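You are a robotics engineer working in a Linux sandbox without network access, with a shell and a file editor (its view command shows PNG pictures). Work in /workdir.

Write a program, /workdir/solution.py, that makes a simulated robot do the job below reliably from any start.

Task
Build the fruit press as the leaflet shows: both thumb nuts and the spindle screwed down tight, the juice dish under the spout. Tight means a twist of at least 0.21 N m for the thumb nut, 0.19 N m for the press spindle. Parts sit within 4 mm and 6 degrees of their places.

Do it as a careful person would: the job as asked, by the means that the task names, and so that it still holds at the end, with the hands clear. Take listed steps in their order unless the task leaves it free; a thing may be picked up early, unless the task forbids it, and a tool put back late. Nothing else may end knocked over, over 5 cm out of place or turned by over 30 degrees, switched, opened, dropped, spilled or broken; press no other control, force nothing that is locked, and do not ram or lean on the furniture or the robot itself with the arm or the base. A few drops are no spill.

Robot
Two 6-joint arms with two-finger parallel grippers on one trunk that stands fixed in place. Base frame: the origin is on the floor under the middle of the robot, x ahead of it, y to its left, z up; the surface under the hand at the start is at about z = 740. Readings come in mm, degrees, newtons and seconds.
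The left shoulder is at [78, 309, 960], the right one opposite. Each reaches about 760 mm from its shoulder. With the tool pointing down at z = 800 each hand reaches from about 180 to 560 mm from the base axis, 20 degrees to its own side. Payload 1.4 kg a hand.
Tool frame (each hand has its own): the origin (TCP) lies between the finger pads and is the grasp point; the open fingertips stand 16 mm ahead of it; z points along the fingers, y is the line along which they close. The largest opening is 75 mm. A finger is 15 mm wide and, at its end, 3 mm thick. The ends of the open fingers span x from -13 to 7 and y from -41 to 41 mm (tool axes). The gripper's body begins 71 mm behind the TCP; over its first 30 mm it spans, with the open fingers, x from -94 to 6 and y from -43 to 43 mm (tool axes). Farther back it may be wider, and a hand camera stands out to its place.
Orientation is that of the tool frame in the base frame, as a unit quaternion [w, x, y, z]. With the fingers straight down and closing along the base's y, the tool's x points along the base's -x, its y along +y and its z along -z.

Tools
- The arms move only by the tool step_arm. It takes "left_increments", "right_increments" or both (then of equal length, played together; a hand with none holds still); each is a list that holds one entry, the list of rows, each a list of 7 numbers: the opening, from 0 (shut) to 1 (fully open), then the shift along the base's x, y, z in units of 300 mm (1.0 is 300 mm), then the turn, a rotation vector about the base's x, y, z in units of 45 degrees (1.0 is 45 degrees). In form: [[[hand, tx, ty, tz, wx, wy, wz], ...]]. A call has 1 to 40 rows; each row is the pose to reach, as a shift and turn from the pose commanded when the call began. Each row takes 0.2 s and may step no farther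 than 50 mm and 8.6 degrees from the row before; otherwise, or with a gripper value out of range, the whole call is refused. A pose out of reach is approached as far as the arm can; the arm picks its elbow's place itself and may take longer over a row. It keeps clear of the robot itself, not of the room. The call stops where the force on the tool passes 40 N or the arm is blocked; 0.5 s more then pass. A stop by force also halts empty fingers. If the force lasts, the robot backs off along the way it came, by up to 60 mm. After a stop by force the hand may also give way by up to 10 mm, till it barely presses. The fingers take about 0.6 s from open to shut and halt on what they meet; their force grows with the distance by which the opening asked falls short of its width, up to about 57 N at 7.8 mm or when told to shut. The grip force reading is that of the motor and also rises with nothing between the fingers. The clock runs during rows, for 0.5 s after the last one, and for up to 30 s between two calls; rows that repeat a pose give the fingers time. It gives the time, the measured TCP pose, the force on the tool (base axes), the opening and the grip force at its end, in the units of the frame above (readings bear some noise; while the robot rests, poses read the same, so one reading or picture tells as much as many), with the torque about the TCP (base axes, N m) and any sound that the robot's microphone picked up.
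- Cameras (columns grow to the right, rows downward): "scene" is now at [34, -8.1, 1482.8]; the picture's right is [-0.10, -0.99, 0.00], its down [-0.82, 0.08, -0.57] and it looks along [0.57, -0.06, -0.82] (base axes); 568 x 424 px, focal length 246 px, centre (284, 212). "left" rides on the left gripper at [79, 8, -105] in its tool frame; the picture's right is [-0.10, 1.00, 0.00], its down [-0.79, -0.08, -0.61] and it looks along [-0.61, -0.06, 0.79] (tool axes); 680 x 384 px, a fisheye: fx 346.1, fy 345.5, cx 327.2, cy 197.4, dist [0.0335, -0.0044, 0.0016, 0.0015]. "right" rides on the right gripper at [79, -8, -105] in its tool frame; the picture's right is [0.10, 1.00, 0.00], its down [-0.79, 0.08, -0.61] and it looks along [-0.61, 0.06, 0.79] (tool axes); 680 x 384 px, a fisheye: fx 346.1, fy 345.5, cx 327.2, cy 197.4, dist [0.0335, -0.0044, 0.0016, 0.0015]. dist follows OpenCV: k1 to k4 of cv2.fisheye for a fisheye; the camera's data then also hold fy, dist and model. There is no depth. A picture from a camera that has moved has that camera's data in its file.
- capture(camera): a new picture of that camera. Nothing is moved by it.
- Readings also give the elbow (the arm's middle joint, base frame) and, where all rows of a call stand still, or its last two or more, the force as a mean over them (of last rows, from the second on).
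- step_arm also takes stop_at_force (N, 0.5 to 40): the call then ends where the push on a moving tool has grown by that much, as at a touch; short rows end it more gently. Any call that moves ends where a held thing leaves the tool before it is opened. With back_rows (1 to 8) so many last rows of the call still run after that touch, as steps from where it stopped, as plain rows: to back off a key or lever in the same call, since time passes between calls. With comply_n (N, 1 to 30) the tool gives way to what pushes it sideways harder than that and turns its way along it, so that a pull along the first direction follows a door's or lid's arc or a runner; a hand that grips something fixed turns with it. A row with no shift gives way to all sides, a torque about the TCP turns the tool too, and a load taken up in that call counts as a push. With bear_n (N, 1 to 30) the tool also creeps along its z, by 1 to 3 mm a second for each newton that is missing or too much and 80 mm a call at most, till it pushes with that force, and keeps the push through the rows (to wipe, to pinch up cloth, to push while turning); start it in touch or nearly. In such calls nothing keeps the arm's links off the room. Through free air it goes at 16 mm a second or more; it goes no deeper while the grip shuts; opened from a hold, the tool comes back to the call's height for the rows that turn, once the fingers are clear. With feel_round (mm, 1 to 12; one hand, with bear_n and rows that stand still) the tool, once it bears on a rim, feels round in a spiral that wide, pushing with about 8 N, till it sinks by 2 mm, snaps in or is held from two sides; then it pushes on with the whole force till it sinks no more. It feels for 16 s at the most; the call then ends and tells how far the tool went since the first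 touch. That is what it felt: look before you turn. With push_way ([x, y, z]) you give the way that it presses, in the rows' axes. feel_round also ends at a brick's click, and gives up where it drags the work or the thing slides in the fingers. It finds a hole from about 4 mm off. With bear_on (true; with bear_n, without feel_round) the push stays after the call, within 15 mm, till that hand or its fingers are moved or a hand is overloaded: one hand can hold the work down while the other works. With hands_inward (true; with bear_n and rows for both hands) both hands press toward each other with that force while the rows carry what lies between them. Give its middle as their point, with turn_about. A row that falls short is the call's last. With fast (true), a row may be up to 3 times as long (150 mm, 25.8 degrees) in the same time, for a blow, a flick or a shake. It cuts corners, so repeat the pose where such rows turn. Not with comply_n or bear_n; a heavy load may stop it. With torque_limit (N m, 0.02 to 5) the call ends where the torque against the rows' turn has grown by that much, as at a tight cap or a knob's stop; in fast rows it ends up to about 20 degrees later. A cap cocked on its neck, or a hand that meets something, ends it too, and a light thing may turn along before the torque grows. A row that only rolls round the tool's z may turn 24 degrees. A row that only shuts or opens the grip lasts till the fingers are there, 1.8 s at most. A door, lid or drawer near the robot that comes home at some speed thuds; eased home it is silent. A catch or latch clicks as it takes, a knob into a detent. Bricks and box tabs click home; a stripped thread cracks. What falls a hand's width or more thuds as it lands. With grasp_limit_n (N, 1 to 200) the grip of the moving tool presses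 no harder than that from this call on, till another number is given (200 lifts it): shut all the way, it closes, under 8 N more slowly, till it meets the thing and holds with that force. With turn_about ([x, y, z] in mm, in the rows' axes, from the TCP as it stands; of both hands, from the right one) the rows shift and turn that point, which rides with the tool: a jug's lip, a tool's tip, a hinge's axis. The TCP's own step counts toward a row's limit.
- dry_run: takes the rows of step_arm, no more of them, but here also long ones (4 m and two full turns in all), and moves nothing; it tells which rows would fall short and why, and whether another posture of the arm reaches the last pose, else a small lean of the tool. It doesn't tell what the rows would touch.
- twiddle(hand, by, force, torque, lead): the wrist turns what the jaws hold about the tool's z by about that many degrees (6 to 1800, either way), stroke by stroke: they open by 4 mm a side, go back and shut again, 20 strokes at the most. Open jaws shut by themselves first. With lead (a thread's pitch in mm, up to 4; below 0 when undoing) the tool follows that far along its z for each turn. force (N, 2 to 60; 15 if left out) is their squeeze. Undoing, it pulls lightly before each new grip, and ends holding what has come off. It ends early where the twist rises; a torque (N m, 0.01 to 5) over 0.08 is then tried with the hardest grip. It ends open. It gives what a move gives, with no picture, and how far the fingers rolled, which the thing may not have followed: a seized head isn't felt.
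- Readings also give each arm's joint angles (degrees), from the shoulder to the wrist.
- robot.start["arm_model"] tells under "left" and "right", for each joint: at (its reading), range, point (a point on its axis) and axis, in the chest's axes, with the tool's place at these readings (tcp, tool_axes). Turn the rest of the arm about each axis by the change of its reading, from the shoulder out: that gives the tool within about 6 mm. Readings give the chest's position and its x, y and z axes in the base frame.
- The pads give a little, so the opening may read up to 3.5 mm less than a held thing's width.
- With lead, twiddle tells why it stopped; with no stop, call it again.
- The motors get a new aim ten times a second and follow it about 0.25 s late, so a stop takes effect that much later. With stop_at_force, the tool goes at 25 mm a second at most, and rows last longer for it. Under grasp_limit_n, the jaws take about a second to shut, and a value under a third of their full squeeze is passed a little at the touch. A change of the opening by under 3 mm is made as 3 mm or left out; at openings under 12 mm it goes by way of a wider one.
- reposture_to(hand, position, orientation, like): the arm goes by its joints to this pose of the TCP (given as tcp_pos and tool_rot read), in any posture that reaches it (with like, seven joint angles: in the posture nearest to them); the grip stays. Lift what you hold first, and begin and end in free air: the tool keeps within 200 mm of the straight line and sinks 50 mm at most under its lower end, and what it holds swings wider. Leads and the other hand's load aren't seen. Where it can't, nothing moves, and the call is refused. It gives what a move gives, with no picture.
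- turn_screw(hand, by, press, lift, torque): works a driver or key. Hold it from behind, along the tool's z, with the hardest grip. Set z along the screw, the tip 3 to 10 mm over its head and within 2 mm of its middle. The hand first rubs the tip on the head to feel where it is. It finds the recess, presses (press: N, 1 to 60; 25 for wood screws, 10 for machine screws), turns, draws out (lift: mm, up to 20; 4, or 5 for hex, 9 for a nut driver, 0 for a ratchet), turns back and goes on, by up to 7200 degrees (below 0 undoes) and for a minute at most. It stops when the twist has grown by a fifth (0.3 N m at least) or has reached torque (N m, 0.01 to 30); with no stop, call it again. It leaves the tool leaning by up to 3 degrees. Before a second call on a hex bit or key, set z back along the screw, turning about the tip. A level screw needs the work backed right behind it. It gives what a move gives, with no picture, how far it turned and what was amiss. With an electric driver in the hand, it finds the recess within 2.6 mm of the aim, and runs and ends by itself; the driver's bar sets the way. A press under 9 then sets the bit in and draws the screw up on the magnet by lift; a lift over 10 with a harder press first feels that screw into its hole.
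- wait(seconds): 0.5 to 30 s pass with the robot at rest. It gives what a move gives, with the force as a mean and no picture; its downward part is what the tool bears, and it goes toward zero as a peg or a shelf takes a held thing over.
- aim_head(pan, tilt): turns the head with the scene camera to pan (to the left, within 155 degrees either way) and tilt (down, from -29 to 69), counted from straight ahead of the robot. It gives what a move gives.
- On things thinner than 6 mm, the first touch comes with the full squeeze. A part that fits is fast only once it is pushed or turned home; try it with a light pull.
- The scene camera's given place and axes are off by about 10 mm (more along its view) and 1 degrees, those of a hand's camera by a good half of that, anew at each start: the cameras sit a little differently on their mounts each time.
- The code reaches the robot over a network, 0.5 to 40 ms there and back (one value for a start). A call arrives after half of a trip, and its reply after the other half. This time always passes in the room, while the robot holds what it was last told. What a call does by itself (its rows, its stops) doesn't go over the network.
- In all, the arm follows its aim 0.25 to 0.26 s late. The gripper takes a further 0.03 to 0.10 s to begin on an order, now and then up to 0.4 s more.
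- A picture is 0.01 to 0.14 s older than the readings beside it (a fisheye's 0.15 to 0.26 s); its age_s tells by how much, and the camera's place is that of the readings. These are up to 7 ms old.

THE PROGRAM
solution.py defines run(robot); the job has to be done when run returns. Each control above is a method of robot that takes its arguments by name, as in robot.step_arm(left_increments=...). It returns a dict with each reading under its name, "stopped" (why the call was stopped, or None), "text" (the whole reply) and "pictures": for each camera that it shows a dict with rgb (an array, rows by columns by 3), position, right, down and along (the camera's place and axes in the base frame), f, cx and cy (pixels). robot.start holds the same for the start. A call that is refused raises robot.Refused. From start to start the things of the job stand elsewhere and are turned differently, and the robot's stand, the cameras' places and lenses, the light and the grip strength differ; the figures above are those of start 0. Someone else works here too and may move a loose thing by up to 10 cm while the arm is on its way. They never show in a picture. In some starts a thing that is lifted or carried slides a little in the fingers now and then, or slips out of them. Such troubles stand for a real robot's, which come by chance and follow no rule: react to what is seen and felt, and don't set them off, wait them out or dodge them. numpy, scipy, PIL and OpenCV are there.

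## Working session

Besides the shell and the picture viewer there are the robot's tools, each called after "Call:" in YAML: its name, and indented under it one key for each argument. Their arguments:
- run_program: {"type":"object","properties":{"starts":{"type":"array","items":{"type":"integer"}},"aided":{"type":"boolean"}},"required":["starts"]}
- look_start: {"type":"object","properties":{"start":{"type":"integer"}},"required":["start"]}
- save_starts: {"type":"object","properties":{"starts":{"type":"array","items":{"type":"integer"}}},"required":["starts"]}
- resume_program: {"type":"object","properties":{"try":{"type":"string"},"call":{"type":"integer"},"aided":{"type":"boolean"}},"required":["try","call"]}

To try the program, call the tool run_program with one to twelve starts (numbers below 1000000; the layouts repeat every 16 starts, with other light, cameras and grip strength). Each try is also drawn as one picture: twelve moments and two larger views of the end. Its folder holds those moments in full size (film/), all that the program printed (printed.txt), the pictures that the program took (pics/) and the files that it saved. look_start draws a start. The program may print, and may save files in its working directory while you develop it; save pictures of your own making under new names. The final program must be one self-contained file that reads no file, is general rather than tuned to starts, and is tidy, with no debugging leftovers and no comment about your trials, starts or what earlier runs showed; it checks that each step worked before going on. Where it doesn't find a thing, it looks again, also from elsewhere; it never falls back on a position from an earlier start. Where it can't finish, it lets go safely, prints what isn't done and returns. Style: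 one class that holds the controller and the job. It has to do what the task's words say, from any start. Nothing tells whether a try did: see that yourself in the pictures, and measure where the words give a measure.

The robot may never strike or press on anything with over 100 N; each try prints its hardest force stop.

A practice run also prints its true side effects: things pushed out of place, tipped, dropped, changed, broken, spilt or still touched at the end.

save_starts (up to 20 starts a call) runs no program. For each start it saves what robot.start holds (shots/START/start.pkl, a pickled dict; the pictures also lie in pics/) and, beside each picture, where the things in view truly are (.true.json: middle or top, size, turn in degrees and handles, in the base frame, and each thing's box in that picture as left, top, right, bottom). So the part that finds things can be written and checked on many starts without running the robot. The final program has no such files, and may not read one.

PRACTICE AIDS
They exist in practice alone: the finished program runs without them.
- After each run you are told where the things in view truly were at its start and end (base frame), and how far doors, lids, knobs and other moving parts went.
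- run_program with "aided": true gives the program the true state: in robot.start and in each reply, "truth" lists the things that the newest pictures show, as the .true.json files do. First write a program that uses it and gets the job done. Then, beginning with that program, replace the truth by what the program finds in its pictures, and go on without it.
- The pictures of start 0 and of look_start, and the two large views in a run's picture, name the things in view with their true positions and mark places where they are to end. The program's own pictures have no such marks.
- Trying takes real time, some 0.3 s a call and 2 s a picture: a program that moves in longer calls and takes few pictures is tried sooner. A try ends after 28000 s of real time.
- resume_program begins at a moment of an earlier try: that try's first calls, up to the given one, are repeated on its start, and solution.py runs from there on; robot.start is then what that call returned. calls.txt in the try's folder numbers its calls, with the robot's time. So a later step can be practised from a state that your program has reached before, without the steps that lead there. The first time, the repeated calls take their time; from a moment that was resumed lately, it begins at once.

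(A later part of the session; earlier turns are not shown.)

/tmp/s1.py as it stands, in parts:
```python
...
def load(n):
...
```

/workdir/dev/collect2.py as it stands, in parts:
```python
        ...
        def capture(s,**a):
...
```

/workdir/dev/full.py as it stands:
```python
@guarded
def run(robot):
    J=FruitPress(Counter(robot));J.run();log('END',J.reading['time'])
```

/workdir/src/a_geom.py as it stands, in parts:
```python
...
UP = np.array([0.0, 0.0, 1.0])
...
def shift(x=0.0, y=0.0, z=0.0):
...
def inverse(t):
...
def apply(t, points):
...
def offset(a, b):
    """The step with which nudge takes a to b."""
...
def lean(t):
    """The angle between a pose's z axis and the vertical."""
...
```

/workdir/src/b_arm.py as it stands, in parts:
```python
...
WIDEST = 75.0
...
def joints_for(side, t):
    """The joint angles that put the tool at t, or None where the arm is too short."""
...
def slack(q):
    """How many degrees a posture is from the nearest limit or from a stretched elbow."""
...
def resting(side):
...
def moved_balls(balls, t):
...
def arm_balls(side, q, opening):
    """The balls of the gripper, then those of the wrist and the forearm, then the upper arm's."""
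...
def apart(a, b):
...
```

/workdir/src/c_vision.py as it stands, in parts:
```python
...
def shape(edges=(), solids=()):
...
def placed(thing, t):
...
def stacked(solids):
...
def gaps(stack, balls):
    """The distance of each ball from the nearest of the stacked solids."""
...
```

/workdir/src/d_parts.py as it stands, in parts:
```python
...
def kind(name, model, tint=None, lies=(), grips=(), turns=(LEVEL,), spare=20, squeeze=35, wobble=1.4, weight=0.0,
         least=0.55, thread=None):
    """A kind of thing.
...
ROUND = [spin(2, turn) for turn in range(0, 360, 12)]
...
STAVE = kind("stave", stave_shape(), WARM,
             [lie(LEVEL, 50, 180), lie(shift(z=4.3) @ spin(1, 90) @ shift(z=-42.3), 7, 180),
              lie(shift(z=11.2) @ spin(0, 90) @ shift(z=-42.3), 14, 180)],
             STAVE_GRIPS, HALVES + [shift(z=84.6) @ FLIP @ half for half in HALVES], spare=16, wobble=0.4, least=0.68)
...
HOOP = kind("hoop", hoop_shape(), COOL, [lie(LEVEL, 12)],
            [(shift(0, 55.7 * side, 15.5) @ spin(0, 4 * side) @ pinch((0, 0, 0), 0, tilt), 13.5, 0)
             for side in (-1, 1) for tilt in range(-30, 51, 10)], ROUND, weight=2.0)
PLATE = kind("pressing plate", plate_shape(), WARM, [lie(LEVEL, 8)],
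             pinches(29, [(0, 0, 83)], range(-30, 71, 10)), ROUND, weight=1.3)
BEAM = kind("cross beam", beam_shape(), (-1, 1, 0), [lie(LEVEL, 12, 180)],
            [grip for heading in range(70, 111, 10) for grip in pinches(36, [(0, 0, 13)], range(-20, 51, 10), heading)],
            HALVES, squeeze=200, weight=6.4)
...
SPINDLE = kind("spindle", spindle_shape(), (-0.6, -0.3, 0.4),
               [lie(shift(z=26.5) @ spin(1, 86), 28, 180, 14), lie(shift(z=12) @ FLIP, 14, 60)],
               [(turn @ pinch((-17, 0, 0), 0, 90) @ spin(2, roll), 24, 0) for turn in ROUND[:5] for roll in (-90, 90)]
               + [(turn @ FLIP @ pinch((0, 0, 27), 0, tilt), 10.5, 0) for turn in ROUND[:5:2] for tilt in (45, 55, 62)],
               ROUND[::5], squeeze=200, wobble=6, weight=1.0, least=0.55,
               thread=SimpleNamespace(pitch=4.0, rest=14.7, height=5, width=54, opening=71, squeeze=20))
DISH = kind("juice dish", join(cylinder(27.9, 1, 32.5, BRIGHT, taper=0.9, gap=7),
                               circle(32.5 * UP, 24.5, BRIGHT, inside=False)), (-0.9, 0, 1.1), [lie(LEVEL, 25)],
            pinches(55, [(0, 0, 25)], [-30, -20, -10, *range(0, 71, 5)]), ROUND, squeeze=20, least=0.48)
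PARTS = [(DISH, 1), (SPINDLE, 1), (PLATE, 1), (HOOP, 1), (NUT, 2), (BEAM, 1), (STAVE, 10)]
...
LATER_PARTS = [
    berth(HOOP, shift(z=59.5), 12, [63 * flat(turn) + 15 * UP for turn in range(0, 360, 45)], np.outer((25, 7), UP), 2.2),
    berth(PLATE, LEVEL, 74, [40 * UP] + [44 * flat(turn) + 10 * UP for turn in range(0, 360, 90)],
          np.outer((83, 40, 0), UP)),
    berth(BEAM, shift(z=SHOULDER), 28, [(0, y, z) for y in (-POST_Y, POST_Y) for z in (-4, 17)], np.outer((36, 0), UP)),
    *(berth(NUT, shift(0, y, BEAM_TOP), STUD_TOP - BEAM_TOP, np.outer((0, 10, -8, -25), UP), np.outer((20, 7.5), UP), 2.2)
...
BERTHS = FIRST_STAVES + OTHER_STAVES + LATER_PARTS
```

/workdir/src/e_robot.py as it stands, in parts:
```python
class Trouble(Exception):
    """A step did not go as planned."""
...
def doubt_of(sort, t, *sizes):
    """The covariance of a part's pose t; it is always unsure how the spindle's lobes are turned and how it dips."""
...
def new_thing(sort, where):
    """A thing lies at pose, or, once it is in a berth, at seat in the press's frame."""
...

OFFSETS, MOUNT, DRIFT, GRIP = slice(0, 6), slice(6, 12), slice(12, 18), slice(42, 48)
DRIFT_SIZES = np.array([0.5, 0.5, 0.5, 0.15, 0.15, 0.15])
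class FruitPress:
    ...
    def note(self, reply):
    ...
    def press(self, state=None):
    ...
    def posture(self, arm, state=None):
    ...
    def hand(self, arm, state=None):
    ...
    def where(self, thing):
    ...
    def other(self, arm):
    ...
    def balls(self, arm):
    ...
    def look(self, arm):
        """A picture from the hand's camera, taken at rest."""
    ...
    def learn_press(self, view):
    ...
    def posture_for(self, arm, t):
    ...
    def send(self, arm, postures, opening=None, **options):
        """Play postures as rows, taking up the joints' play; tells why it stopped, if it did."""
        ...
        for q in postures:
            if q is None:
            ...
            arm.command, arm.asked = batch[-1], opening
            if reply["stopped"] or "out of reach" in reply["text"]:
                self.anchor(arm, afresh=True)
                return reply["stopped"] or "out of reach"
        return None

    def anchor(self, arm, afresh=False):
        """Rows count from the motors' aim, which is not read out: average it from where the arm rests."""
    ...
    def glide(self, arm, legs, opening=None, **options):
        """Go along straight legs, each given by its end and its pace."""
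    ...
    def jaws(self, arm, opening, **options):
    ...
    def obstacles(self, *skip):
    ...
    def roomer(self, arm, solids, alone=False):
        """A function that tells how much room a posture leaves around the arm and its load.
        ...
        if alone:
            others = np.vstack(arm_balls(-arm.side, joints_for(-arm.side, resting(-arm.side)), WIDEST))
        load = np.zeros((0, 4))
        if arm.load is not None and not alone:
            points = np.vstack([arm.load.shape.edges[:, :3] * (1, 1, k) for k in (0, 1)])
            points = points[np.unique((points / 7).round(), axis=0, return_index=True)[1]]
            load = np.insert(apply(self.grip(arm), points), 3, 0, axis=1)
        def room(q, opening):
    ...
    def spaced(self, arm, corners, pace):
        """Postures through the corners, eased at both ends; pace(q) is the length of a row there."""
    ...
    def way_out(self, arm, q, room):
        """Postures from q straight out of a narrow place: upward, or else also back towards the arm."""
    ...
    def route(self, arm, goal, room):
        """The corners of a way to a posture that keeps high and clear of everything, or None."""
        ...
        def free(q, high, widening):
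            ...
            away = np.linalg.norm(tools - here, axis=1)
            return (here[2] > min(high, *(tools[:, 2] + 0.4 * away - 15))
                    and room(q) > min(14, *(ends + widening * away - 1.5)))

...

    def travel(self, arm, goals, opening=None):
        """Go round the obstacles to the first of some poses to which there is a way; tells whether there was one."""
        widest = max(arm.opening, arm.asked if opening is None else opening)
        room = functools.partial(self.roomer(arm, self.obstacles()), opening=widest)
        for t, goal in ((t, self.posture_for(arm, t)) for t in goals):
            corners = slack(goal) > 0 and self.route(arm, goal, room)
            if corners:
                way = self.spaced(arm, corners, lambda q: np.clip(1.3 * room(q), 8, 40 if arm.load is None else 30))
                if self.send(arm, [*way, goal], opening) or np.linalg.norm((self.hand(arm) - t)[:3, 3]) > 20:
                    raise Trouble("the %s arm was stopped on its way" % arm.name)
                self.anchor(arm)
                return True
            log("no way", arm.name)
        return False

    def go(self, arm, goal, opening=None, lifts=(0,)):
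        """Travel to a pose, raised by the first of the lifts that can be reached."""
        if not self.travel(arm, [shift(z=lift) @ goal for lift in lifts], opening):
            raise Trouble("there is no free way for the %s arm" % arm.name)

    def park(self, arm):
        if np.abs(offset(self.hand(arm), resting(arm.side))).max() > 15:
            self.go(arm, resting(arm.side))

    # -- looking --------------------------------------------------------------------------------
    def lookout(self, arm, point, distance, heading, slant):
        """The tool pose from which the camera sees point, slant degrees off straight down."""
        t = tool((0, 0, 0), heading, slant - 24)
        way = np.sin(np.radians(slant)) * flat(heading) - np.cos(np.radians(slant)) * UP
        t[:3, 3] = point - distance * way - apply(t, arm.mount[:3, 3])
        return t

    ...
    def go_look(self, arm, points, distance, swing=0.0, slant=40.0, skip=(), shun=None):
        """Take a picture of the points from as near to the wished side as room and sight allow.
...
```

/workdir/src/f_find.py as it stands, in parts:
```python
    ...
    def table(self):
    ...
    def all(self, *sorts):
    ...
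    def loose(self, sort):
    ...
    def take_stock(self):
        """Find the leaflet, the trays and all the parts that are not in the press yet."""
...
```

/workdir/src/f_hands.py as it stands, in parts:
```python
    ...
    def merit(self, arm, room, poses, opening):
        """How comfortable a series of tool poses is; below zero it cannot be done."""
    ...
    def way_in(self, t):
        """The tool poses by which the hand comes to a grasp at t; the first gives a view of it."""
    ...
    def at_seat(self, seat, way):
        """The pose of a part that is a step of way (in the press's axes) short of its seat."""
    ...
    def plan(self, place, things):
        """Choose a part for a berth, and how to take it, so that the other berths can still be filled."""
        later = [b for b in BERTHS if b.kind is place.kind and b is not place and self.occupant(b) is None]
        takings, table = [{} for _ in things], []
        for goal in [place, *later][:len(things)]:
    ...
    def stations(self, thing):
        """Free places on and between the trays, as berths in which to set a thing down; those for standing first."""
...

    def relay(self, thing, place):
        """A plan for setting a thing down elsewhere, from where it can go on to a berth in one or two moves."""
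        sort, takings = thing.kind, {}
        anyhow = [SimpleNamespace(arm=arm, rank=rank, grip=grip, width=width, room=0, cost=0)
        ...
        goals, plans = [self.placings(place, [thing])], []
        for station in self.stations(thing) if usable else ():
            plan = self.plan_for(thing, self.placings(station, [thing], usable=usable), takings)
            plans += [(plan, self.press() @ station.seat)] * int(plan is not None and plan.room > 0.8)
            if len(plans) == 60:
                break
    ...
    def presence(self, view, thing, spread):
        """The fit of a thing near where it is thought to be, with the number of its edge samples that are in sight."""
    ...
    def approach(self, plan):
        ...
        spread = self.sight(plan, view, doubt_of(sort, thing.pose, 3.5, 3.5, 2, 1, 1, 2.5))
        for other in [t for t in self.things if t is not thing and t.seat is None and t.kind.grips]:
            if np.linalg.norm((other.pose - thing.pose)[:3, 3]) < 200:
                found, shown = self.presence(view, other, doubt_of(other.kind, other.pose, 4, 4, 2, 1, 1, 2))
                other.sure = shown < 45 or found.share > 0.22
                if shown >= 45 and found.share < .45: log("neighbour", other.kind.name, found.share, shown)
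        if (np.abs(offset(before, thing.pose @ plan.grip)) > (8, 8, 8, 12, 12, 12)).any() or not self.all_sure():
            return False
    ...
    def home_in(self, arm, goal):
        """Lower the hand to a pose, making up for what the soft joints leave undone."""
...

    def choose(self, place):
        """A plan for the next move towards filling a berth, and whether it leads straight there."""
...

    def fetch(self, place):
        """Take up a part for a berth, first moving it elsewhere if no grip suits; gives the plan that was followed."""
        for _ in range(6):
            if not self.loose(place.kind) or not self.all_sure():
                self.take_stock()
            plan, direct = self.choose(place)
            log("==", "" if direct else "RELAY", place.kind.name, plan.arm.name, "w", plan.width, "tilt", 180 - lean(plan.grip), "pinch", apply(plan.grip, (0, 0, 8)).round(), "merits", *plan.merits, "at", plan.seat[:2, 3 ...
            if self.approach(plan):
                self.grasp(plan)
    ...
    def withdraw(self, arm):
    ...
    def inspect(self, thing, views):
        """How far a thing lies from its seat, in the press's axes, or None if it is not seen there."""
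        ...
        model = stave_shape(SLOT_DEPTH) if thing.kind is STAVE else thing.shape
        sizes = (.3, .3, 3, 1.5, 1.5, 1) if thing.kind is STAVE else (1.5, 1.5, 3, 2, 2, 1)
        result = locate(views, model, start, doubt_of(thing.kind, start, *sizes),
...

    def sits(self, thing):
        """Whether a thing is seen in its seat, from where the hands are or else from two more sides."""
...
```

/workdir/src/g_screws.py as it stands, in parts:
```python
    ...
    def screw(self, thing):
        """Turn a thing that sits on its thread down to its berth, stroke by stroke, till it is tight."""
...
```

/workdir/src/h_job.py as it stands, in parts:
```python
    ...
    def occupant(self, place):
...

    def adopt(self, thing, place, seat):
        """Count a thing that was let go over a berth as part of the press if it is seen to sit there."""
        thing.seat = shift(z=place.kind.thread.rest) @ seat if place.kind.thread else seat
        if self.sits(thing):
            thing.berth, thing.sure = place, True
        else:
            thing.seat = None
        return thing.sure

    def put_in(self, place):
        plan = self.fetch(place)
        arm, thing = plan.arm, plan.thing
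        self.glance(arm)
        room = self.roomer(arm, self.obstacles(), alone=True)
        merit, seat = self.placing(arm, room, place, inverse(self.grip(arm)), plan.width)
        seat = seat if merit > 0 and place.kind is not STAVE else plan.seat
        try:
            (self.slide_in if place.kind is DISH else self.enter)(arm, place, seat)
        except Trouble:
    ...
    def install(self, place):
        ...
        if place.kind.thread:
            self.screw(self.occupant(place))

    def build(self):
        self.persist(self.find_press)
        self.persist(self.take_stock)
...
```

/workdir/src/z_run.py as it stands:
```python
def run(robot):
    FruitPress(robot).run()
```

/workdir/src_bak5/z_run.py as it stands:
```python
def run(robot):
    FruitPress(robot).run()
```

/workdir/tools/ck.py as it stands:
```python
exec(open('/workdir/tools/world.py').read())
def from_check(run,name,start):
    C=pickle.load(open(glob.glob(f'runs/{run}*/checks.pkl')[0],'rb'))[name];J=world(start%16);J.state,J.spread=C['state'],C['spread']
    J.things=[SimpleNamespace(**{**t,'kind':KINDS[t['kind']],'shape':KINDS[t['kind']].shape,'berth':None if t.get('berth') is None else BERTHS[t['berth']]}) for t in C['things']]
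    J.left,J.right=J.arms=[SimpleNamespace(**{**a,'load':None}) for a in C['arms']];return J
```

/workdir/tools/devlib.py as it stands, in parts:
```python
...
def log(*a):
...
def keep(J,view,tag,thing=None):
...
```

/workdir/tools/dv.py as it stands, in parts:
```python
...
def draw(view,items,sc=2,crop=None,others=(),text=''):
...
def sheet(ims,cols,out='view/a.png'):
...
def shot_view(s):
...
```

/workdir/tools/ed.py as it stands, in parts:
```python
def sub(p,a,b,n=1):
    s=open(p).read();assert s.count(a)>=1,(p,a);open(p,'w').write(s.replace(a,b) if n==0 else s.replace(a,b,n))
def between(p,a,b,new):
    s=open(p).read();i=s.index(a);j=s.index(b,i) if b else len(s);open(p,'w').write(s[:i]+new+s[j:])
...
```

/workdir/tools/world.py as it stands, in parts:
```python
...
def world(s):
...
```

```bash
cd /workdir && for s in 36 38 39; do echo "--- $s"; grep -A400 "==  juice dish" runs/042_start$s/out.txt | grep -v "^ see\|^hunt\|^   at\|^ home\|^leaflet\|^pockets" | cut -c1-170 | head -34; done
```

```text
--- 36
==  juice dish left w 55 tilt 20.00 pinch [ 0.  0. 25.] merits 7 7 at [-107.    0.] t 1751.40
sight juice dish 1.00 48 [-2.32  0.37  1.9  -0.08 -0.13 -0.  ] #194
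sight juice dish 1.00 48 [-0.11  0.35 -0.39  0.06  0.75  0.01] #195
grasp [ 0.2 -0.1 -0.9 -0.2  0.1 -0.3] w 55.30
 wide True 0.67 38 grip [ 2.5 -0.3  3.   0.2  6.2  0.5] #200
lined up [-17.3   2.1   8.1   1.5  -2.3  -0.3]
slid [1.01 1.13 0.72]
 wide False 0.56 15 grip [ 3.7 -0.5  2.8  0.4  8.   0.7] #203
slid [0.35 0.52 0.87]
inspect juice dish 0.91 71 [-3.4 -0.8  0.6  0.2  0.1 -0. ] #205 #206
inspect juice dish 0.72 79 [-2.6 -1.7 -0.9 -0.5 -0.6  0. ] #207 #208
TROUBLE the juice dish does not sit in its place t 1814.30 #209 #210 #211 #212 #213 #214 #215 #216 #217 #218 #219
==  juice dish right w 55 tilt 20.00 pinch [ 0.  0. 25.] merits 7 7 at [-107.    0.] t 1869.60
sight juice dish 1.00 41 [ 0.11 -0.14  1.41  0.01  0.04  0.  ] #220
sight juice dish 0.93 38 [ 0.24 -0.37 -0.34  0.41  0.28  0.02] #221
grasp [ 0.4  0.3 -0.9 -0.2 -0.1  0.1] w 54.30
   [909 step_arm stopped=None] left hand out of reach, approached as far as the arm can: row 32 (row 32: the arm would meet the robot's body; short by 21.0 mm and 2.0 deg
TROUBLE the left arm was stopped on its way t 1922.60
set down [ 3.3  0.2  3.3 -0.2 -0.7 -0.2]
==  juice dish right w 55 tilt 20.00 pinch [ 0.  0. 25.] merits 7 7 at [-107.    0.] t 1941.70
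sight juice dish 1.00 48 [ 1.31  0.77  1.9   0.05  0.14 -0.  ] #226
sight juice dish 0.79 38 [-0.13 -0.1  -0.43  0.27  0.31 -0.01] #227
grasp [-0.   0.2 -1.3 -0.  -0.1  0.1] w 54.30
lined up [-17.8  -0.5  10.1  -0.4  -0.5  -0. ]
slid [-0.07 -0.34  1.15]
inspect juice dish 0.83 81 [-0.2  0.4  0.3 -0.5  0.2 -0. ] #235 #236
CHECK s17 call 949 t 1985.70
END 1999.40
real 3287
--- 38
==  juice dish left w 55 tilt 60.00 pinch [ 0.  0. 25.] merits 3.96 1.67 at [-107.    0.] t 1802.90
sight juice dish 0.77 33 [-0.03 -0.65 -1.11 -0.51 -0.1   0.41] #196
sight juice dish 0.59 10 [-1.63 -0.73  0.28  0.11  0.04  1.22] #197
grasp [-1.7  0.9 -0.8  0.1  0.1 -0.1] w 55.20
lined up [-17.6   0.9   6.8   0.1  -0.2   0.2]
   [924 step_arm stopped=stopped in row 3 (left hand): the force on the tool changed by as much as was asked; the commanded pose now lies on the row's line, as far along 
slid [-20.12   0.57   0.02]
   [927 step_arm stopped=stopped in row 4 (left hand): the force on the tool changed by as much as was asked; the commanded pose now lies on the row's line, as far along 
slid [-19.63   0.84  -0.03]
   [930 step_arm stopped=stopped in row 4 (left hand): the force on the tool changed by as much as was asked; the commanded pose now lies on the row's line, as far along 
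 wide False 0.67 14 grip [-0.8 -0.6  0.1 -0.1  0.7 -0.4] #207
slid [-19.32  -0.31  -0.11]
   [934 step_arm stopped=stopped in row 4 (left hand): the force on the tool changed by as much as was asked; the commanded pose now lies on the row's line, as far along 
 wide True 0.73 16 grip [ 1.  -0.6  1.8 -0.2  3.1 -0.1] #209
slid [-19.05  -0.89  -1.05]
inspect juice dish 0.33 28 [-1.6 -1.4 -3.2  2.6 -1.  -0. ] #211 #212
inspect juice dish 0.32 29 [-2.9 -4.5 -4.3  0.9 -1.3  0. ] #213 #214
TROUBLE the juice dish does not sit in its place t 1864.50 #215 #216 #217 #218 #219 #220 #221 #222 #223 #224 #225
==  juice dish right w 55 tilt 30.00 pinch [ 0.  0. 25.] merits 7 7 at [-107.    0.] t 1913.90
sight juice dish 1.00 48 [ 0.22  0.08  1.52 -0.03 -0.06 -0.  ] #226
sight juice dish 1.00 48 [-0.16  0.44 -0.49 -0.02 -0.18 -0.01] #227
grasp [ 1.7  1.1 -2.2 -0.2  0.1 -0.3] w 55.00
lined up [-18.9  -0.2   8.7   1.2   0.5  -0. ]
slid [-1.11  0.43  0.63]
inspect juice dish 0.97 83 [-0.8 -0.5  0.5 -0.7 -0.4 -0. ] #235 #236
CHECK s17 call 1007 t 1971.30
END 1980.70
real 3340
--- 39
==  juice dish left w 55 tilt 30.00 pinch [ 0.  0. 25.] merits 7 7 at [-107.    0.] t 1824.70
sight juice dish 0.96 46 [-1.86 -0.36  2.69  0.03 -0.12  0.  ] #210
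sight juice dish 0.88 42 [-0.14 -0.06 -0.54  0.21  0.   -0.  ] #211
grasp [-0.5 -0.5 -1.8  0.4  0.   1.2] w 55.00
   [897 step_arm stopped=stopped in row 9 (left hand): the held thing left the tool; the commanded pose is now the measured one] stopped in row 9 (left hand): the held th
TROUBLE the juice dish did not come up t 1846.10 #212 #213 #214 #215 #216 #217 #218 #219 #220 #221 #222
==  juice dish left w 55 tilt 30.00 pinch [ 0.  0. 25.] merits 7 7 at [-107.    0.] t 1895.60
sight juice dish 0.08 4 [ 1.6  -1.13 -0.03  0.05  0.06 -0.  ] #223
sight juice dish 0.15 7 [17.44 -0.42  1.41 -0.01  0.6   0.  ] #224
TROUBLE the juice dish is not where it was t 1915.90 #225 #226 #227 #228 #229 #230 #231 #232 #233 #234 #235
==  juice dish left w 55 tilt 30.00 pinch [ 0.  0. 25.] merits 7 7 at [-107.    0.] t 1961.40
sight juice dish 1.00 48 [-2.12  0.22  2.44 -0.04 -0.12  0.01] #236
sight juice dish 0.96 46 [-0.21 -0.07 -0.13  0.17 -0.01 -0.  ] #237
grasp [ 1.  -0.3 -1.9  0.   0.  -0. ] w 54.10
lined up [-18.9  -0.8   9.7  -0.2  -0.9   0.1]
slid [-1.32  0.59  0.87]
slid [-0.11 -0.28  0.98]
inspect juice dish 0.91 73 [ 0.6 -0.6  0.9  0.  -0.6 -0. ] #247 #248
CHECK s17 call 989 t 2022.50
no way left
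END 2037.30
real 3418
```

```bash
cd /workdir && sed -n 133,146p runs/042_start36/out.txt | cut -c1-170; grep -n " 4[23][0-9]\.[0-9] s" runs/042_start36/calls.txt | tr '\n' ';' | cut -c1-500; echo; grep -A24 "TROUBLE the left" runs/042_start42/out.txt | grep -v "^hunt [^s]\|^   at\|^leaflet" | cut -c1-200; grep -B3 -A2 "RELAY" runs/042_*/out.txt | cut -c1-190; python tools/mont.py view/a.png 3 1 runs/042_start41/film/11*.png runs/042_start42/film/0[56]*.png; python -c "
import cv2;print(cv2.imread('/workdir/view/a.png').shape)"
```

```text
CHECK s5 call 206 t 408.30
==  stave left w 9 tilt 50.00 pinch [ 0.  0. 78.] merits 6.98 5.43 at [50.  0.] t 408.30
sight stave 0.93 50 [ 1.45  0.77 -0.67 -0.12  0.96  0.79] #58
sight stave 0.88 52 [ 1.14  3.94  1.94 -0.31 -0.21 -0.51] #59
 home [-0.08 -0.38  0.53]
grasp [-1.2 -0.1 -1.2 -0.  -0.   0. ] w 8.20
 see l True 0.81 195 True 0.82 49 grip [ 2.6  0.5 -3.  -0.2  2.3  0.2] sd [0.7 3.  2.1] #60
TROUBLE the left arm was stopped on its way t 436.40
 see l False 0.00 0 True 0.95 56 grip [3.7 0.  0.8 0.2 1.9 0.2] sd [1.2 2.8 0.9] #61
set down [ 1.6  0.1 -1.3 -0.  -0.4  0.2]
==  stave left w 9 tilt 50.00 pinch [ 0.  0. 78.] merits 7 6.02 at [50.  0.] t 457.30
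sight stave 0.88 43 [ 2.87 -0.54 -2.1   0.05  0.25 -0.54] #62
sight stave 0.90 44 [ 0.27 -4.   -1.35  0.24 -0.11  1.15] #63
 home [1.8  0.74 1.58]
208:208 420.0 s step_arm;209:209 420.3 s capture;210:210 423.1 s step_arm;211:211 423.4 s capture;212:212 425.4 s step_arm;213:213 426.9 s step_arm;214:214 430.2 s step_arm;215:215 430.5 s capture;216:216 430.8 s capture;217:217 436.4 s step_arm;

TROUBLE the left arm was stopped on its way t 606.70 #88 #89 #90 #91 #92 #93 #94 #95 #96 #97 #98
pockets 0.02,0.05 0.01,0.04 0.01,0.10 0.07,0.15 0.10,0.15 0.05,0.08 0.05,0.08 0.00,0.02 0.65,0.79 0.60,0.69 0.02,0.08 0.00,0.01 0.00,0.02 0.11,0.30 0.27,0.28 0.01,0.06 0.01,0.01 0.02,0.02 0.13,0.14 0.
hunt spindle  0.85/306 0.57/228
hunt stave  0.89/242 0.00/0
==  stave left w 23 tilt 60.00 pinch [-7.  0. 74.] merits 1.74 2.76 at [-40.45  29.39] t 659.50
sight stave 0.87 52 [ 0.92  0.27  1.81 -0.02  0.27  0.15] #99
(400, 1920, 3)
```

```bash
cd /workdir && python - <<'E'
exec(open('/workdir/tools/world.py').read())
S=pickle.load(open('runs/042_start36/shots.pkl','rb'))
for k in (60,61): print(k,S[k]['hand'][:3,3],S[k]['held'][:3,3],S[k]['press'][:3,3])
S=pickle.load(open('runs/042_start41/shots.pkl','rb'));i=[k for k,s in enumerate(S) if s['tag']=='seek'][:2]
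S8=pickle.load(open('runs/042_start38/shots.pkl','rb'))
ims=[draw(shot_view(S[k]),[],.9,text='41/%d'%k) for k in i]+[draw(shot_view(S8[k]),[],.9,text='38/%d'%k) for k in (207,208)]
sheet(ims,2)
E
grep -B3 -A14 "no grip suits" runs/042_start41/out.txt | head -19 | cut -c1-130; ls runs/042_start36/pics/*.json | sed -n 1,1p >/dev/null
```

```text
60 [514.37 229.98 913.7 ] [513.55 227.2  832.24] [431.91 -86.89 813.65]
61 [475.91 236.27 858.28] [478.01 243.18 773.69] [431.9  -86.87 813.68]
   at [ 472.92 -477.4   744.71] lean 0.65
hunt cross beam  0.94/293
   at [ 350.99 -348.45  744.71] lean 1.65
TROUBLE no grip suits the cross beam t 999.20 #162 #163 #164 #165 #166 #167 #168 #169 #170 #171 #172
leaflet 0.64 [ 24.77 -63.48  -0.44   0.39   0.29   1.73]
hunt tray  0.75/226
   at [464.22 256.79 739.71] lean 0.04
hunt tray  0.65/189
   at [ 458.72 -357.    739.71] lean 0.19
pockets 0.12,0.15 0.07,0.10 0.05,0.08 0.03,0.06 0.08,0.08 0.06,0.09 0.03,0.05 0.01,0.03 0.01,0.04 0.06,0.06 0.03,0.03 0.00,0.02 0.
hunt juice dish  0.93/161
   at [419.86 435.01 739.71] lean 0.50
hunt spindle  0.69/225
   at [ 406.49 -314.37  771.21] lean 89.68
hunt thumb nut  0.94/103
   at [ 455.37 -268.62  744.71] lean 1.36
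hunt thumb nut  0.96/121
   at [ 473.55 -476.84  744.71] lean 1.66
hunt cross beam  0.68/233
```

View /workdir/view/a.png

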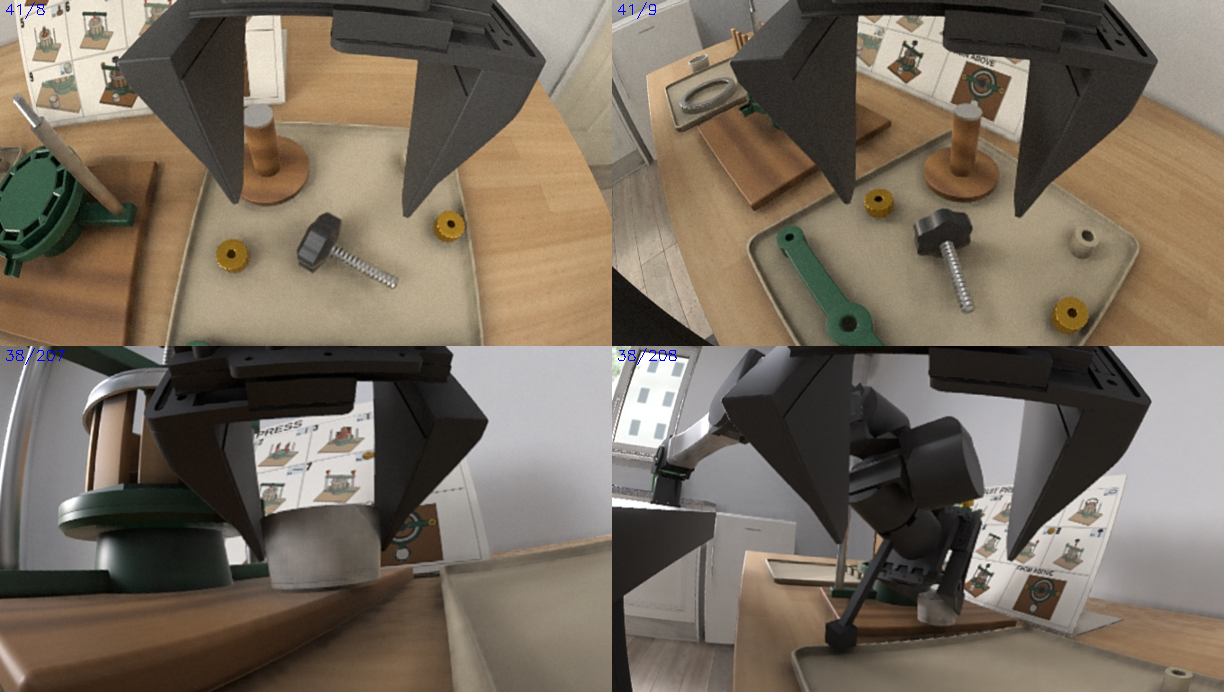

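```bash
cd /workdir && cat > /tmp/p39.py <<'E'
exec(open('/workdir/tools/ck.py').read())
J=from_check('042_start39','s17',39)
for a in J.arms: print(a.name,offset(J.press(),J.hand(a))[:3],a.joints,a.opening,slack(J.posture(a)))
arm=J.left;sol=J.obstacles();room=functools.partial(J.roomer(arm,sol),opening=arm.opening);q=J.posture(arm)
print(room(q),'other',apart(J.balls(J.left),J.balls(J.right)))
print([round(room(x),1) for x in J.way_out(arm,q,room)])
t0=time.time();print(J.route(arm,J.posture_for(arm,resting(1)),room) is not None,time.time()-t0)
arm=J.right;room=functools.partial(J.roomer(arm,sol),opening=arm.opening);print(J.route(arm,J.posture_for(arm,resting(-1)),room) is not None)
E
python /tmp/p39.py
```

```text
left [-122.66   -6.63   23.73] [ 65.6   44.4   84.18  51.34 117.95 -86.94] 63.7 27.217489390350977
right [-84.07 -99.31 159.31] [ 26.12  20.68  80.59  79.72  74.66 -90.99] 74.9 8.956061168044684
-11.401382481717079 other 18.59861751828292
[np.float64(-11.4), np.float64(-9.2), np.float64(-5.8), np.float64(-4.9), np.float64(-7.0), np.float64(-8.8), np.float64(-9.3), np.float64(-8.8), np.float64(-9.7), np.float64(-9.3), np.float64(-7.6), np.float64(-4.7), np.float64(-0.7)]
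True 0.1899125576019287
True
```

```bash
cd /workdir && python - <<'E'
exec(open('tools/ed.py').read())
sub(E,'''            if reply["stopped"] or "out of reach" in reply["text"]:
                self.anchor(arm, afresh=True)
                return reply["stopped"] or "out of reach"
''','''            if "left the tool" in reply["text"]:
                arm.width, arm.burden = np.inf, 0.0
            if reply["stopped"] or SHORT in reply["text"]:
                self.anchor(arm, afresh=True)
                return reply["stopped"] or SHORT
''')
sub(E,"OFFSETS, MOUNT, DRIFT, GRIP =",'SHORT = "out of reach"\nOFFSETS, MOUNT, DRIFT, GRIP =')
sub(E,'''            others = np.vstack(arm_balls(-arm.side, joints_for(-arm.side, resting(-arm.side)), WIDEST))
''','''            others = np.vstack(arm_balls(-arm.side, joints_for(-arm.side, resting(-arm.side)), WIDEST))
        elif self.other(arm).load is not None:
            t = self.hand(self.other(arm))
            others = np.vstack([others, moved_balls(others, shift(*0.7 * (self.way_in(t)[0] - t)[:3, 3]))])
''')
sub(E,'''            return (here[2] > min(high, *(tools[:, 2] + 0.4 * away - 15))
''','''            return (here[2] > min(high, *(tools[:, 2] + 0.4 * away - 15)) and slack(q) > min(slack(start), slack(goal), 6) - 1
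''')
between(E,"    def travel(","    def go(",'''    def travel(self, arm, goals, opening=None):
        """Go round the obstacles to the first of some poses to which there is a way; tells whether it got to one."""
        widest = max(arm.opening, arm.asked if opening is None else opening)
        room = functools.partial(self.roomer(arm, self.obstacles()), opening=widest)
        for t, goal in ((t, self.posture_for(arm, t)) for t in goals):
            corners = slack(goal) > 0 and self.route(arm, goal, room)
            if not corners:
                log("no way", arm.name)
                continue
            way = self.spaced(arm, corners, lambda q: np.clip(1.3 * room(q), 8, 40 if arm.load is None else 30))
            stopped = self.send(arm, [*way, goal], opening)
            if not stopped and not self.arrives(arm, t):
                log("MISSED", arm.name, offset(t, self.hand(arm)), arm.joints, self.reading[arm.name + "_contact_force"]); [keep(self, self.look(a), "missed") for a in self.arms]; self.robot.capture(camera="scene")
                self.send(arm, way[::-1])
                self.anchor(arm, afresh=True)
                raise Trouble("the %s arm did not get where it was sent" % arm.name)
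            if stopped and stopped != SHORT:
                raise Trouble("the %s arm was stopped on its way" % arm.name)
            if self.arrives(arm, t):
                self.anchor(arm)
                return True
        return False

    def arrives(self, arm, t):
        """Whether the hand is at a pose, or gets there within a second."""
        if np.linalg.norm((self.hand(arm) - t)[:3, 3]) > 10:
            log("late", arm.name, offset(t, self.hand(arm)))
            self.note(self.robot.wait(seconds=1))
        return np.linalg.norm((self.hand(arm) - t)[:3, 3]) < 20

''')
sub(E,'''        if np.abs(offset(self.hand(arm), resting(arm.side))).max() > 15:
            self.go(arm, resting(arm.side))
''','''        """Take an arm to its rest, if need be after the other one."""
        if np.abs(offset(self.hand(arm), resting(arm.side))).max() > 15 and not self.travel(arm, [resting(arm.side)]):
            if self.other(arm).load is None:
                self.go(self.other(arm), resting(-arm.side))
            self.go(arm, resting(arm.side))
''')
sub(D,"[-30, -20, -10, *range(0, 71, 5)]), ROUND, squeeze=20","[-30, -20, -10, *range(0, 51, 5)]), ROUND, squeeze=20")
# blockers
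sub(H,'''    def relay(self, thing, place):
        """A plan for setting a thing down elsewhere, from where it can go on to a berth in one or two moves."""
''','''    def relay(self, thing, place, shun=None):
        """A plan for setting a thing down elsewhere, from where it can go on to a berth in one or two moves.

        It is not set down near the thing given as shun.
        """
''')
sub(H,'''        for station in self.stations(thing) if usable else ():
            plan =''','''        for station in self.stations(thing) if usable else ():
            if shun and np.linalg.norm((self.press() @ station.seat - shun.pose)[:2, 3]) < 140:
                continue
            plan =''')
between(H,"    def choose(self","    def fetch(",'''    def covers(self, other, thing):
        """Whether another thing would be caught if this one were lifted."""
        points = np.vstack([apply(shift(z=lift) @ thing.pose, thing.shape.edges[:, :3]) for lift in range(4, 50, 8)])
        return gaps(stacked(placed(other.shape, other.pose).solids), np.insert(points, 3, 0, axis=1)).min() < 0

    def near(self, thing, reach):
        """The other loose parts within reach of a thing, the nearest first."""
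        def distance(other):
            return np.linalg.norm((other.pose - thing.pose)[:2, 3])
        others = [t for t in self.things if t is not thing and t.seat is None and t.kind.grips]
        return sorted([t for t in others if distance(t) < reach], key=distance)

    def choose(self, place):
        """A plan for the next move towards filling a berth, and whether it leads straight there."""
        things = self.loose(place.kind)
        free = [t for t in things if t.kind is STAVE or not any(self.covers(other, t) for other in self.near(t, 200))]
        fallen = [[thing] for thing in free if lean(thing.pose) > 30]
        for group in filter(None, [*fallen, [thing for thing in free if lean(thing.pose) <= 30]]):
            plan = self.plan(place, group)
            if plan:
                return plan, True
        moves = [(thing, place, None) for thing in free]
        for thing in things:
            others = sorted(self.near(thing, 150), key=lambda other: not self.covers(other, thing))
            moves += [(other, self.open_berths(other.kind)[0], thing) for other in others[:2]]
        for move in moves:
            plan = self.relay(*move)
            if plan:
                return plan, False
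        things[0].sure = False
        raise Trouble("no grip suits the %s" % place.kind.name)

''')
sub(H,'''        later = [b for b in BERTHS if b.kind is place.kind and b is not place and self.occupant(b) is None]
''','''        later = [b for b in self.open_berths(place.kind) if b is not place]
''')
sub(H,'''        """Take up a part for a berth, first moving it elsewhere if no grip suits; gives the plan that was followed."""''','''        """Take up a part for a berth, first moving it or its neighbours if no grip suits.

        Gives the plan that was followed, or None if there is no such part on the table.
        """''')
sub(H,'''                self.take_stock()
            plan, direct''','''                self.take_stock()
            if not self.loose(place.kind):
                return None
            plan, direct''')
sub(H,'''"" if direct else "RELAY", place.kind.name''','''"" if direct else "RELAY", plan.thing.kind.name''')
sub(H,'''        for other in [t for t in self.things if t is not thing and t.seat is None and t.kind.grips]:
            if np.linalg.norm((other.pose - thing.pose)[:3, 3]) < 200:
                found, shown = self.presence(view, other, doubt_of(other.kind, other.pose, 4, 4, 2, 1, 1, 2))
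                other.sure = shown < 45 or found.share > 0.22
                if shown >= 45 and found.share < .45: log("neighbour", other.kind.name, found.share, shown)
''','''        for other in self.near(thing, 200):
            found, shown = self.presence(view, other, doubt_of(other.kind, other.pose, 4, 4, 2, 1, 1, 2))
            other.sure = shown < 45 or found.share > 0.22
            if shown >= 45 and found.share < .45: log("neighbour", other.kind.name, found.share, shown)
''')
sub(Jb,'''    def adopt(''','''    def open_berths(self, sort):
        return [place for place in BERTHS if place.kind is sort and self.occupant(place) is None]

    def adopt(''')
sub(Jb,'''        plan = self.fetch(place)
        arm, thing''','''        plan = self.fetch(place)
        if plan is None:
            self.things.append(new_thing(place.kind, self.press() @ place.seat))
            if not self.adopt(self.things[-1], place, place.seat):
                self.things.pop()
                raise Trouble("no %s is to be seen" % place.kind.name)
            return
        arm, thing''')
sub(Jb,'''        if self.sits(thing):
            thing.berth, thing.sure = place, True
        else:
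            thing.seat = None
        return thing.sure
''','''        thing.sure = self.sits(thing)
        thing.berth, thing.seat = (place, thing.seat) if thing.sure else (None, None)
        return thing.sure
''')
sub(Jb,'''            self.screw(self.occupant(place))
''','''            self.screw(self.occupant(place))
        if place.kind is HOOP or place.kind is PLATE:
            self.centre(self.all(HOOP)[0])
''')
between(H,"    def sits(self",None,'''    def seen_at(self, thing, reach):
        """How far a thing is from its seat, if it is seen there within reach, at once or from two more sides."""
        def good(miss):
            return miss is not None and np.linalg.norm(miss[:2]) < reach and abs(miss[2]) < 5 and max(abs(miss[3:5])) < 6

        miss = self.inspect(thing, [self.look(arm) for arm in self.arms])
        if not good(miss):
            points = apply(self.where(thing), thing.shape.edges[::9, :3] * (1.2, 1.2, 1))
            miss = self.inspect(thing, [self.go_look(arm, points, 210, 0, 45, skip=[thing]) for arm in self.arms])
        return miss if good(miss) else None

    def sits(self, thing):
        return self.seen_at(thing, 3.0 if thing.kind is DISH else 10 if thing.kind is HOOP else 4.5) is not None

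    def centre(self, hoop):
        """Where the staves lean to one side, take the hoop together with one of them and shift it to the middle."""
        for _ in range(4):
            miss = self.seen_at(hoop, 10)
            if miss is None:
                raise Trouble("the hoop is not seen on the staves")
            if np.linalg.norm(miss[:2]) < 2.3:
                return
            choices = []
            for arm in self.arms:
                room = self.roomer(arm, self.obstacles(hoop), alone=True)
                grasps = [self.press() @ hoop.seat @ turn @ grip for turn in ROUND for grip, _, _ in HOOP.grips]
                choices += [(self.merit(arm, room, self.way_in(t), 36) - 0.02 * (180 - lean(t)), arm, t) for t in grasps]
            _, arm, grasp = max(choices, key=lambda choice: choice[0])
            log("CENTRE", arm.name, _, 180 - lean(grasp))
            grasp, aside = inverse(self.press()) @ grasp, miss[:3] * (1, 1, 0)
            self.park(self.other(arm))
            self.go(arm, self.way_in(self.at_seat(grasp, aside))[0], 36)
            self.learn_press(self.look(arm))
            self.glide(arm, list(zip(self.way_in(self.at_seat(grasp, aside))[1:3], (6, 4))), stop_at_force=14)
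            self.home_in(arm, self.at_seat(grasp, aside))
            self.jaws(arm, 0, grasp_limit_n=12)
            log(" w", arm.opening)
            self.glide(arm, [(self.at_seat(grasp, -0.15 * aside - UP), 0.5)], stop_at_force=14)
            log(" at", offset(self.at_seat(grasp, 0 * UP), self.hand(arm)))
            self.jaws(arm, 32)
            self.withdraw(arm)
        raise Trouble("the hoop does not stay in the middle")
''')
E
cat > /tmp/c1.py <<'E'
exec(open('/workdir/tools/ck.py').read())
def park(J):
    for a in J.arms: a.joints=joints_for(a.side,resting(a.side))
def show(J,place):
    t0=time.time()
    try: p,d=J.choose(place);print(d,p.thing.kind.name,p.arm.name,round(180-lean(p.grip)),np.round(p.merits,1),(J.press()@p.seat)[:3,3],'%.0f s'%(time.time()-t0));return p
    except Trouble as e: print(e,'%.0f s'%(time.time()-t0))
J=from_check('042_start41','s12',41);park(J)
S=pickle.load(open('runs/042_start41/shots.pkl','rb'));sp=[t for n,t in S[-1]['things'] if n=='spindle'][0];J.all(SPINDLE)[0].pose=sp
print('covers',J.covers(J.all(SPINDLE)[0],J.all(BEAM)[0]));show(J,LATER_PARTS[2])
for s in (37,38):
    J=from_check('042_start%d'%s,'s16',s);park(J);show(J,LATER_PARTS[6])
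for s,c in ((43,'s10'),(44,'s12'),(36,'s12'),(38,'s12')):
    J=from_check('042_start%d'%s,c,s);park(J);hoop=J.all(HOOP)[0];hoop.seat=LATER_PARTS[0].seat;t0=time.time()
    for arm in J.arms:
        room=J.roomer(arm,J.obstacles(hoop),alone=True)
        m=[(J.merit(arm,room,J.way_in(t),36),180-lean(t)) for t in [J.press()@hoop.seat@turn@g for turn in ROUND for g,_,_ in HOOP.grips]]
        print(s,c,arm.name,np.round(max(m,key=lambda x:x[0]-.02*x[1]),1),end='; ')
    print('%.1f s'%(time.time()-t0))
E
python /tmp/c1.py
```

```text
covers False
False spindle right 90 [7 7] [386.46 -89.74 781.41] 15 s
True juice dish left 30 [7 7] [436.52 -23.55 757.15] 1 s
False juice dish left 50 [7 7] [ 466.37 -224.16  743.38] 41 s
43 s10 left [ 7.  40.2]; 43 s10 right [ 7.  30.2]; 0.6 s
44 s12 left [ 7.  30.2]; 44 s12 right [ 7.  30.2]; 0.6 s
36 s12 left [ 7.  30.2]; 36 s12 right [ 7.  10.8]; 0.9 s
38 s12 left [ 7.  30.2]; 38 s12 right [ 7.  30.2]; 0.6 s
```

```bash
cd /workdir && python - <<'E'
exec(open('tools/ed.py').read())
sub(H,"else (1.5, 1.5, 3, 2, 2, 1)","else (2.5, 2.5, 3, 2, 2, 1)")
E
python tools/mk.py dev/full.py
```

```text
2180 lines
```

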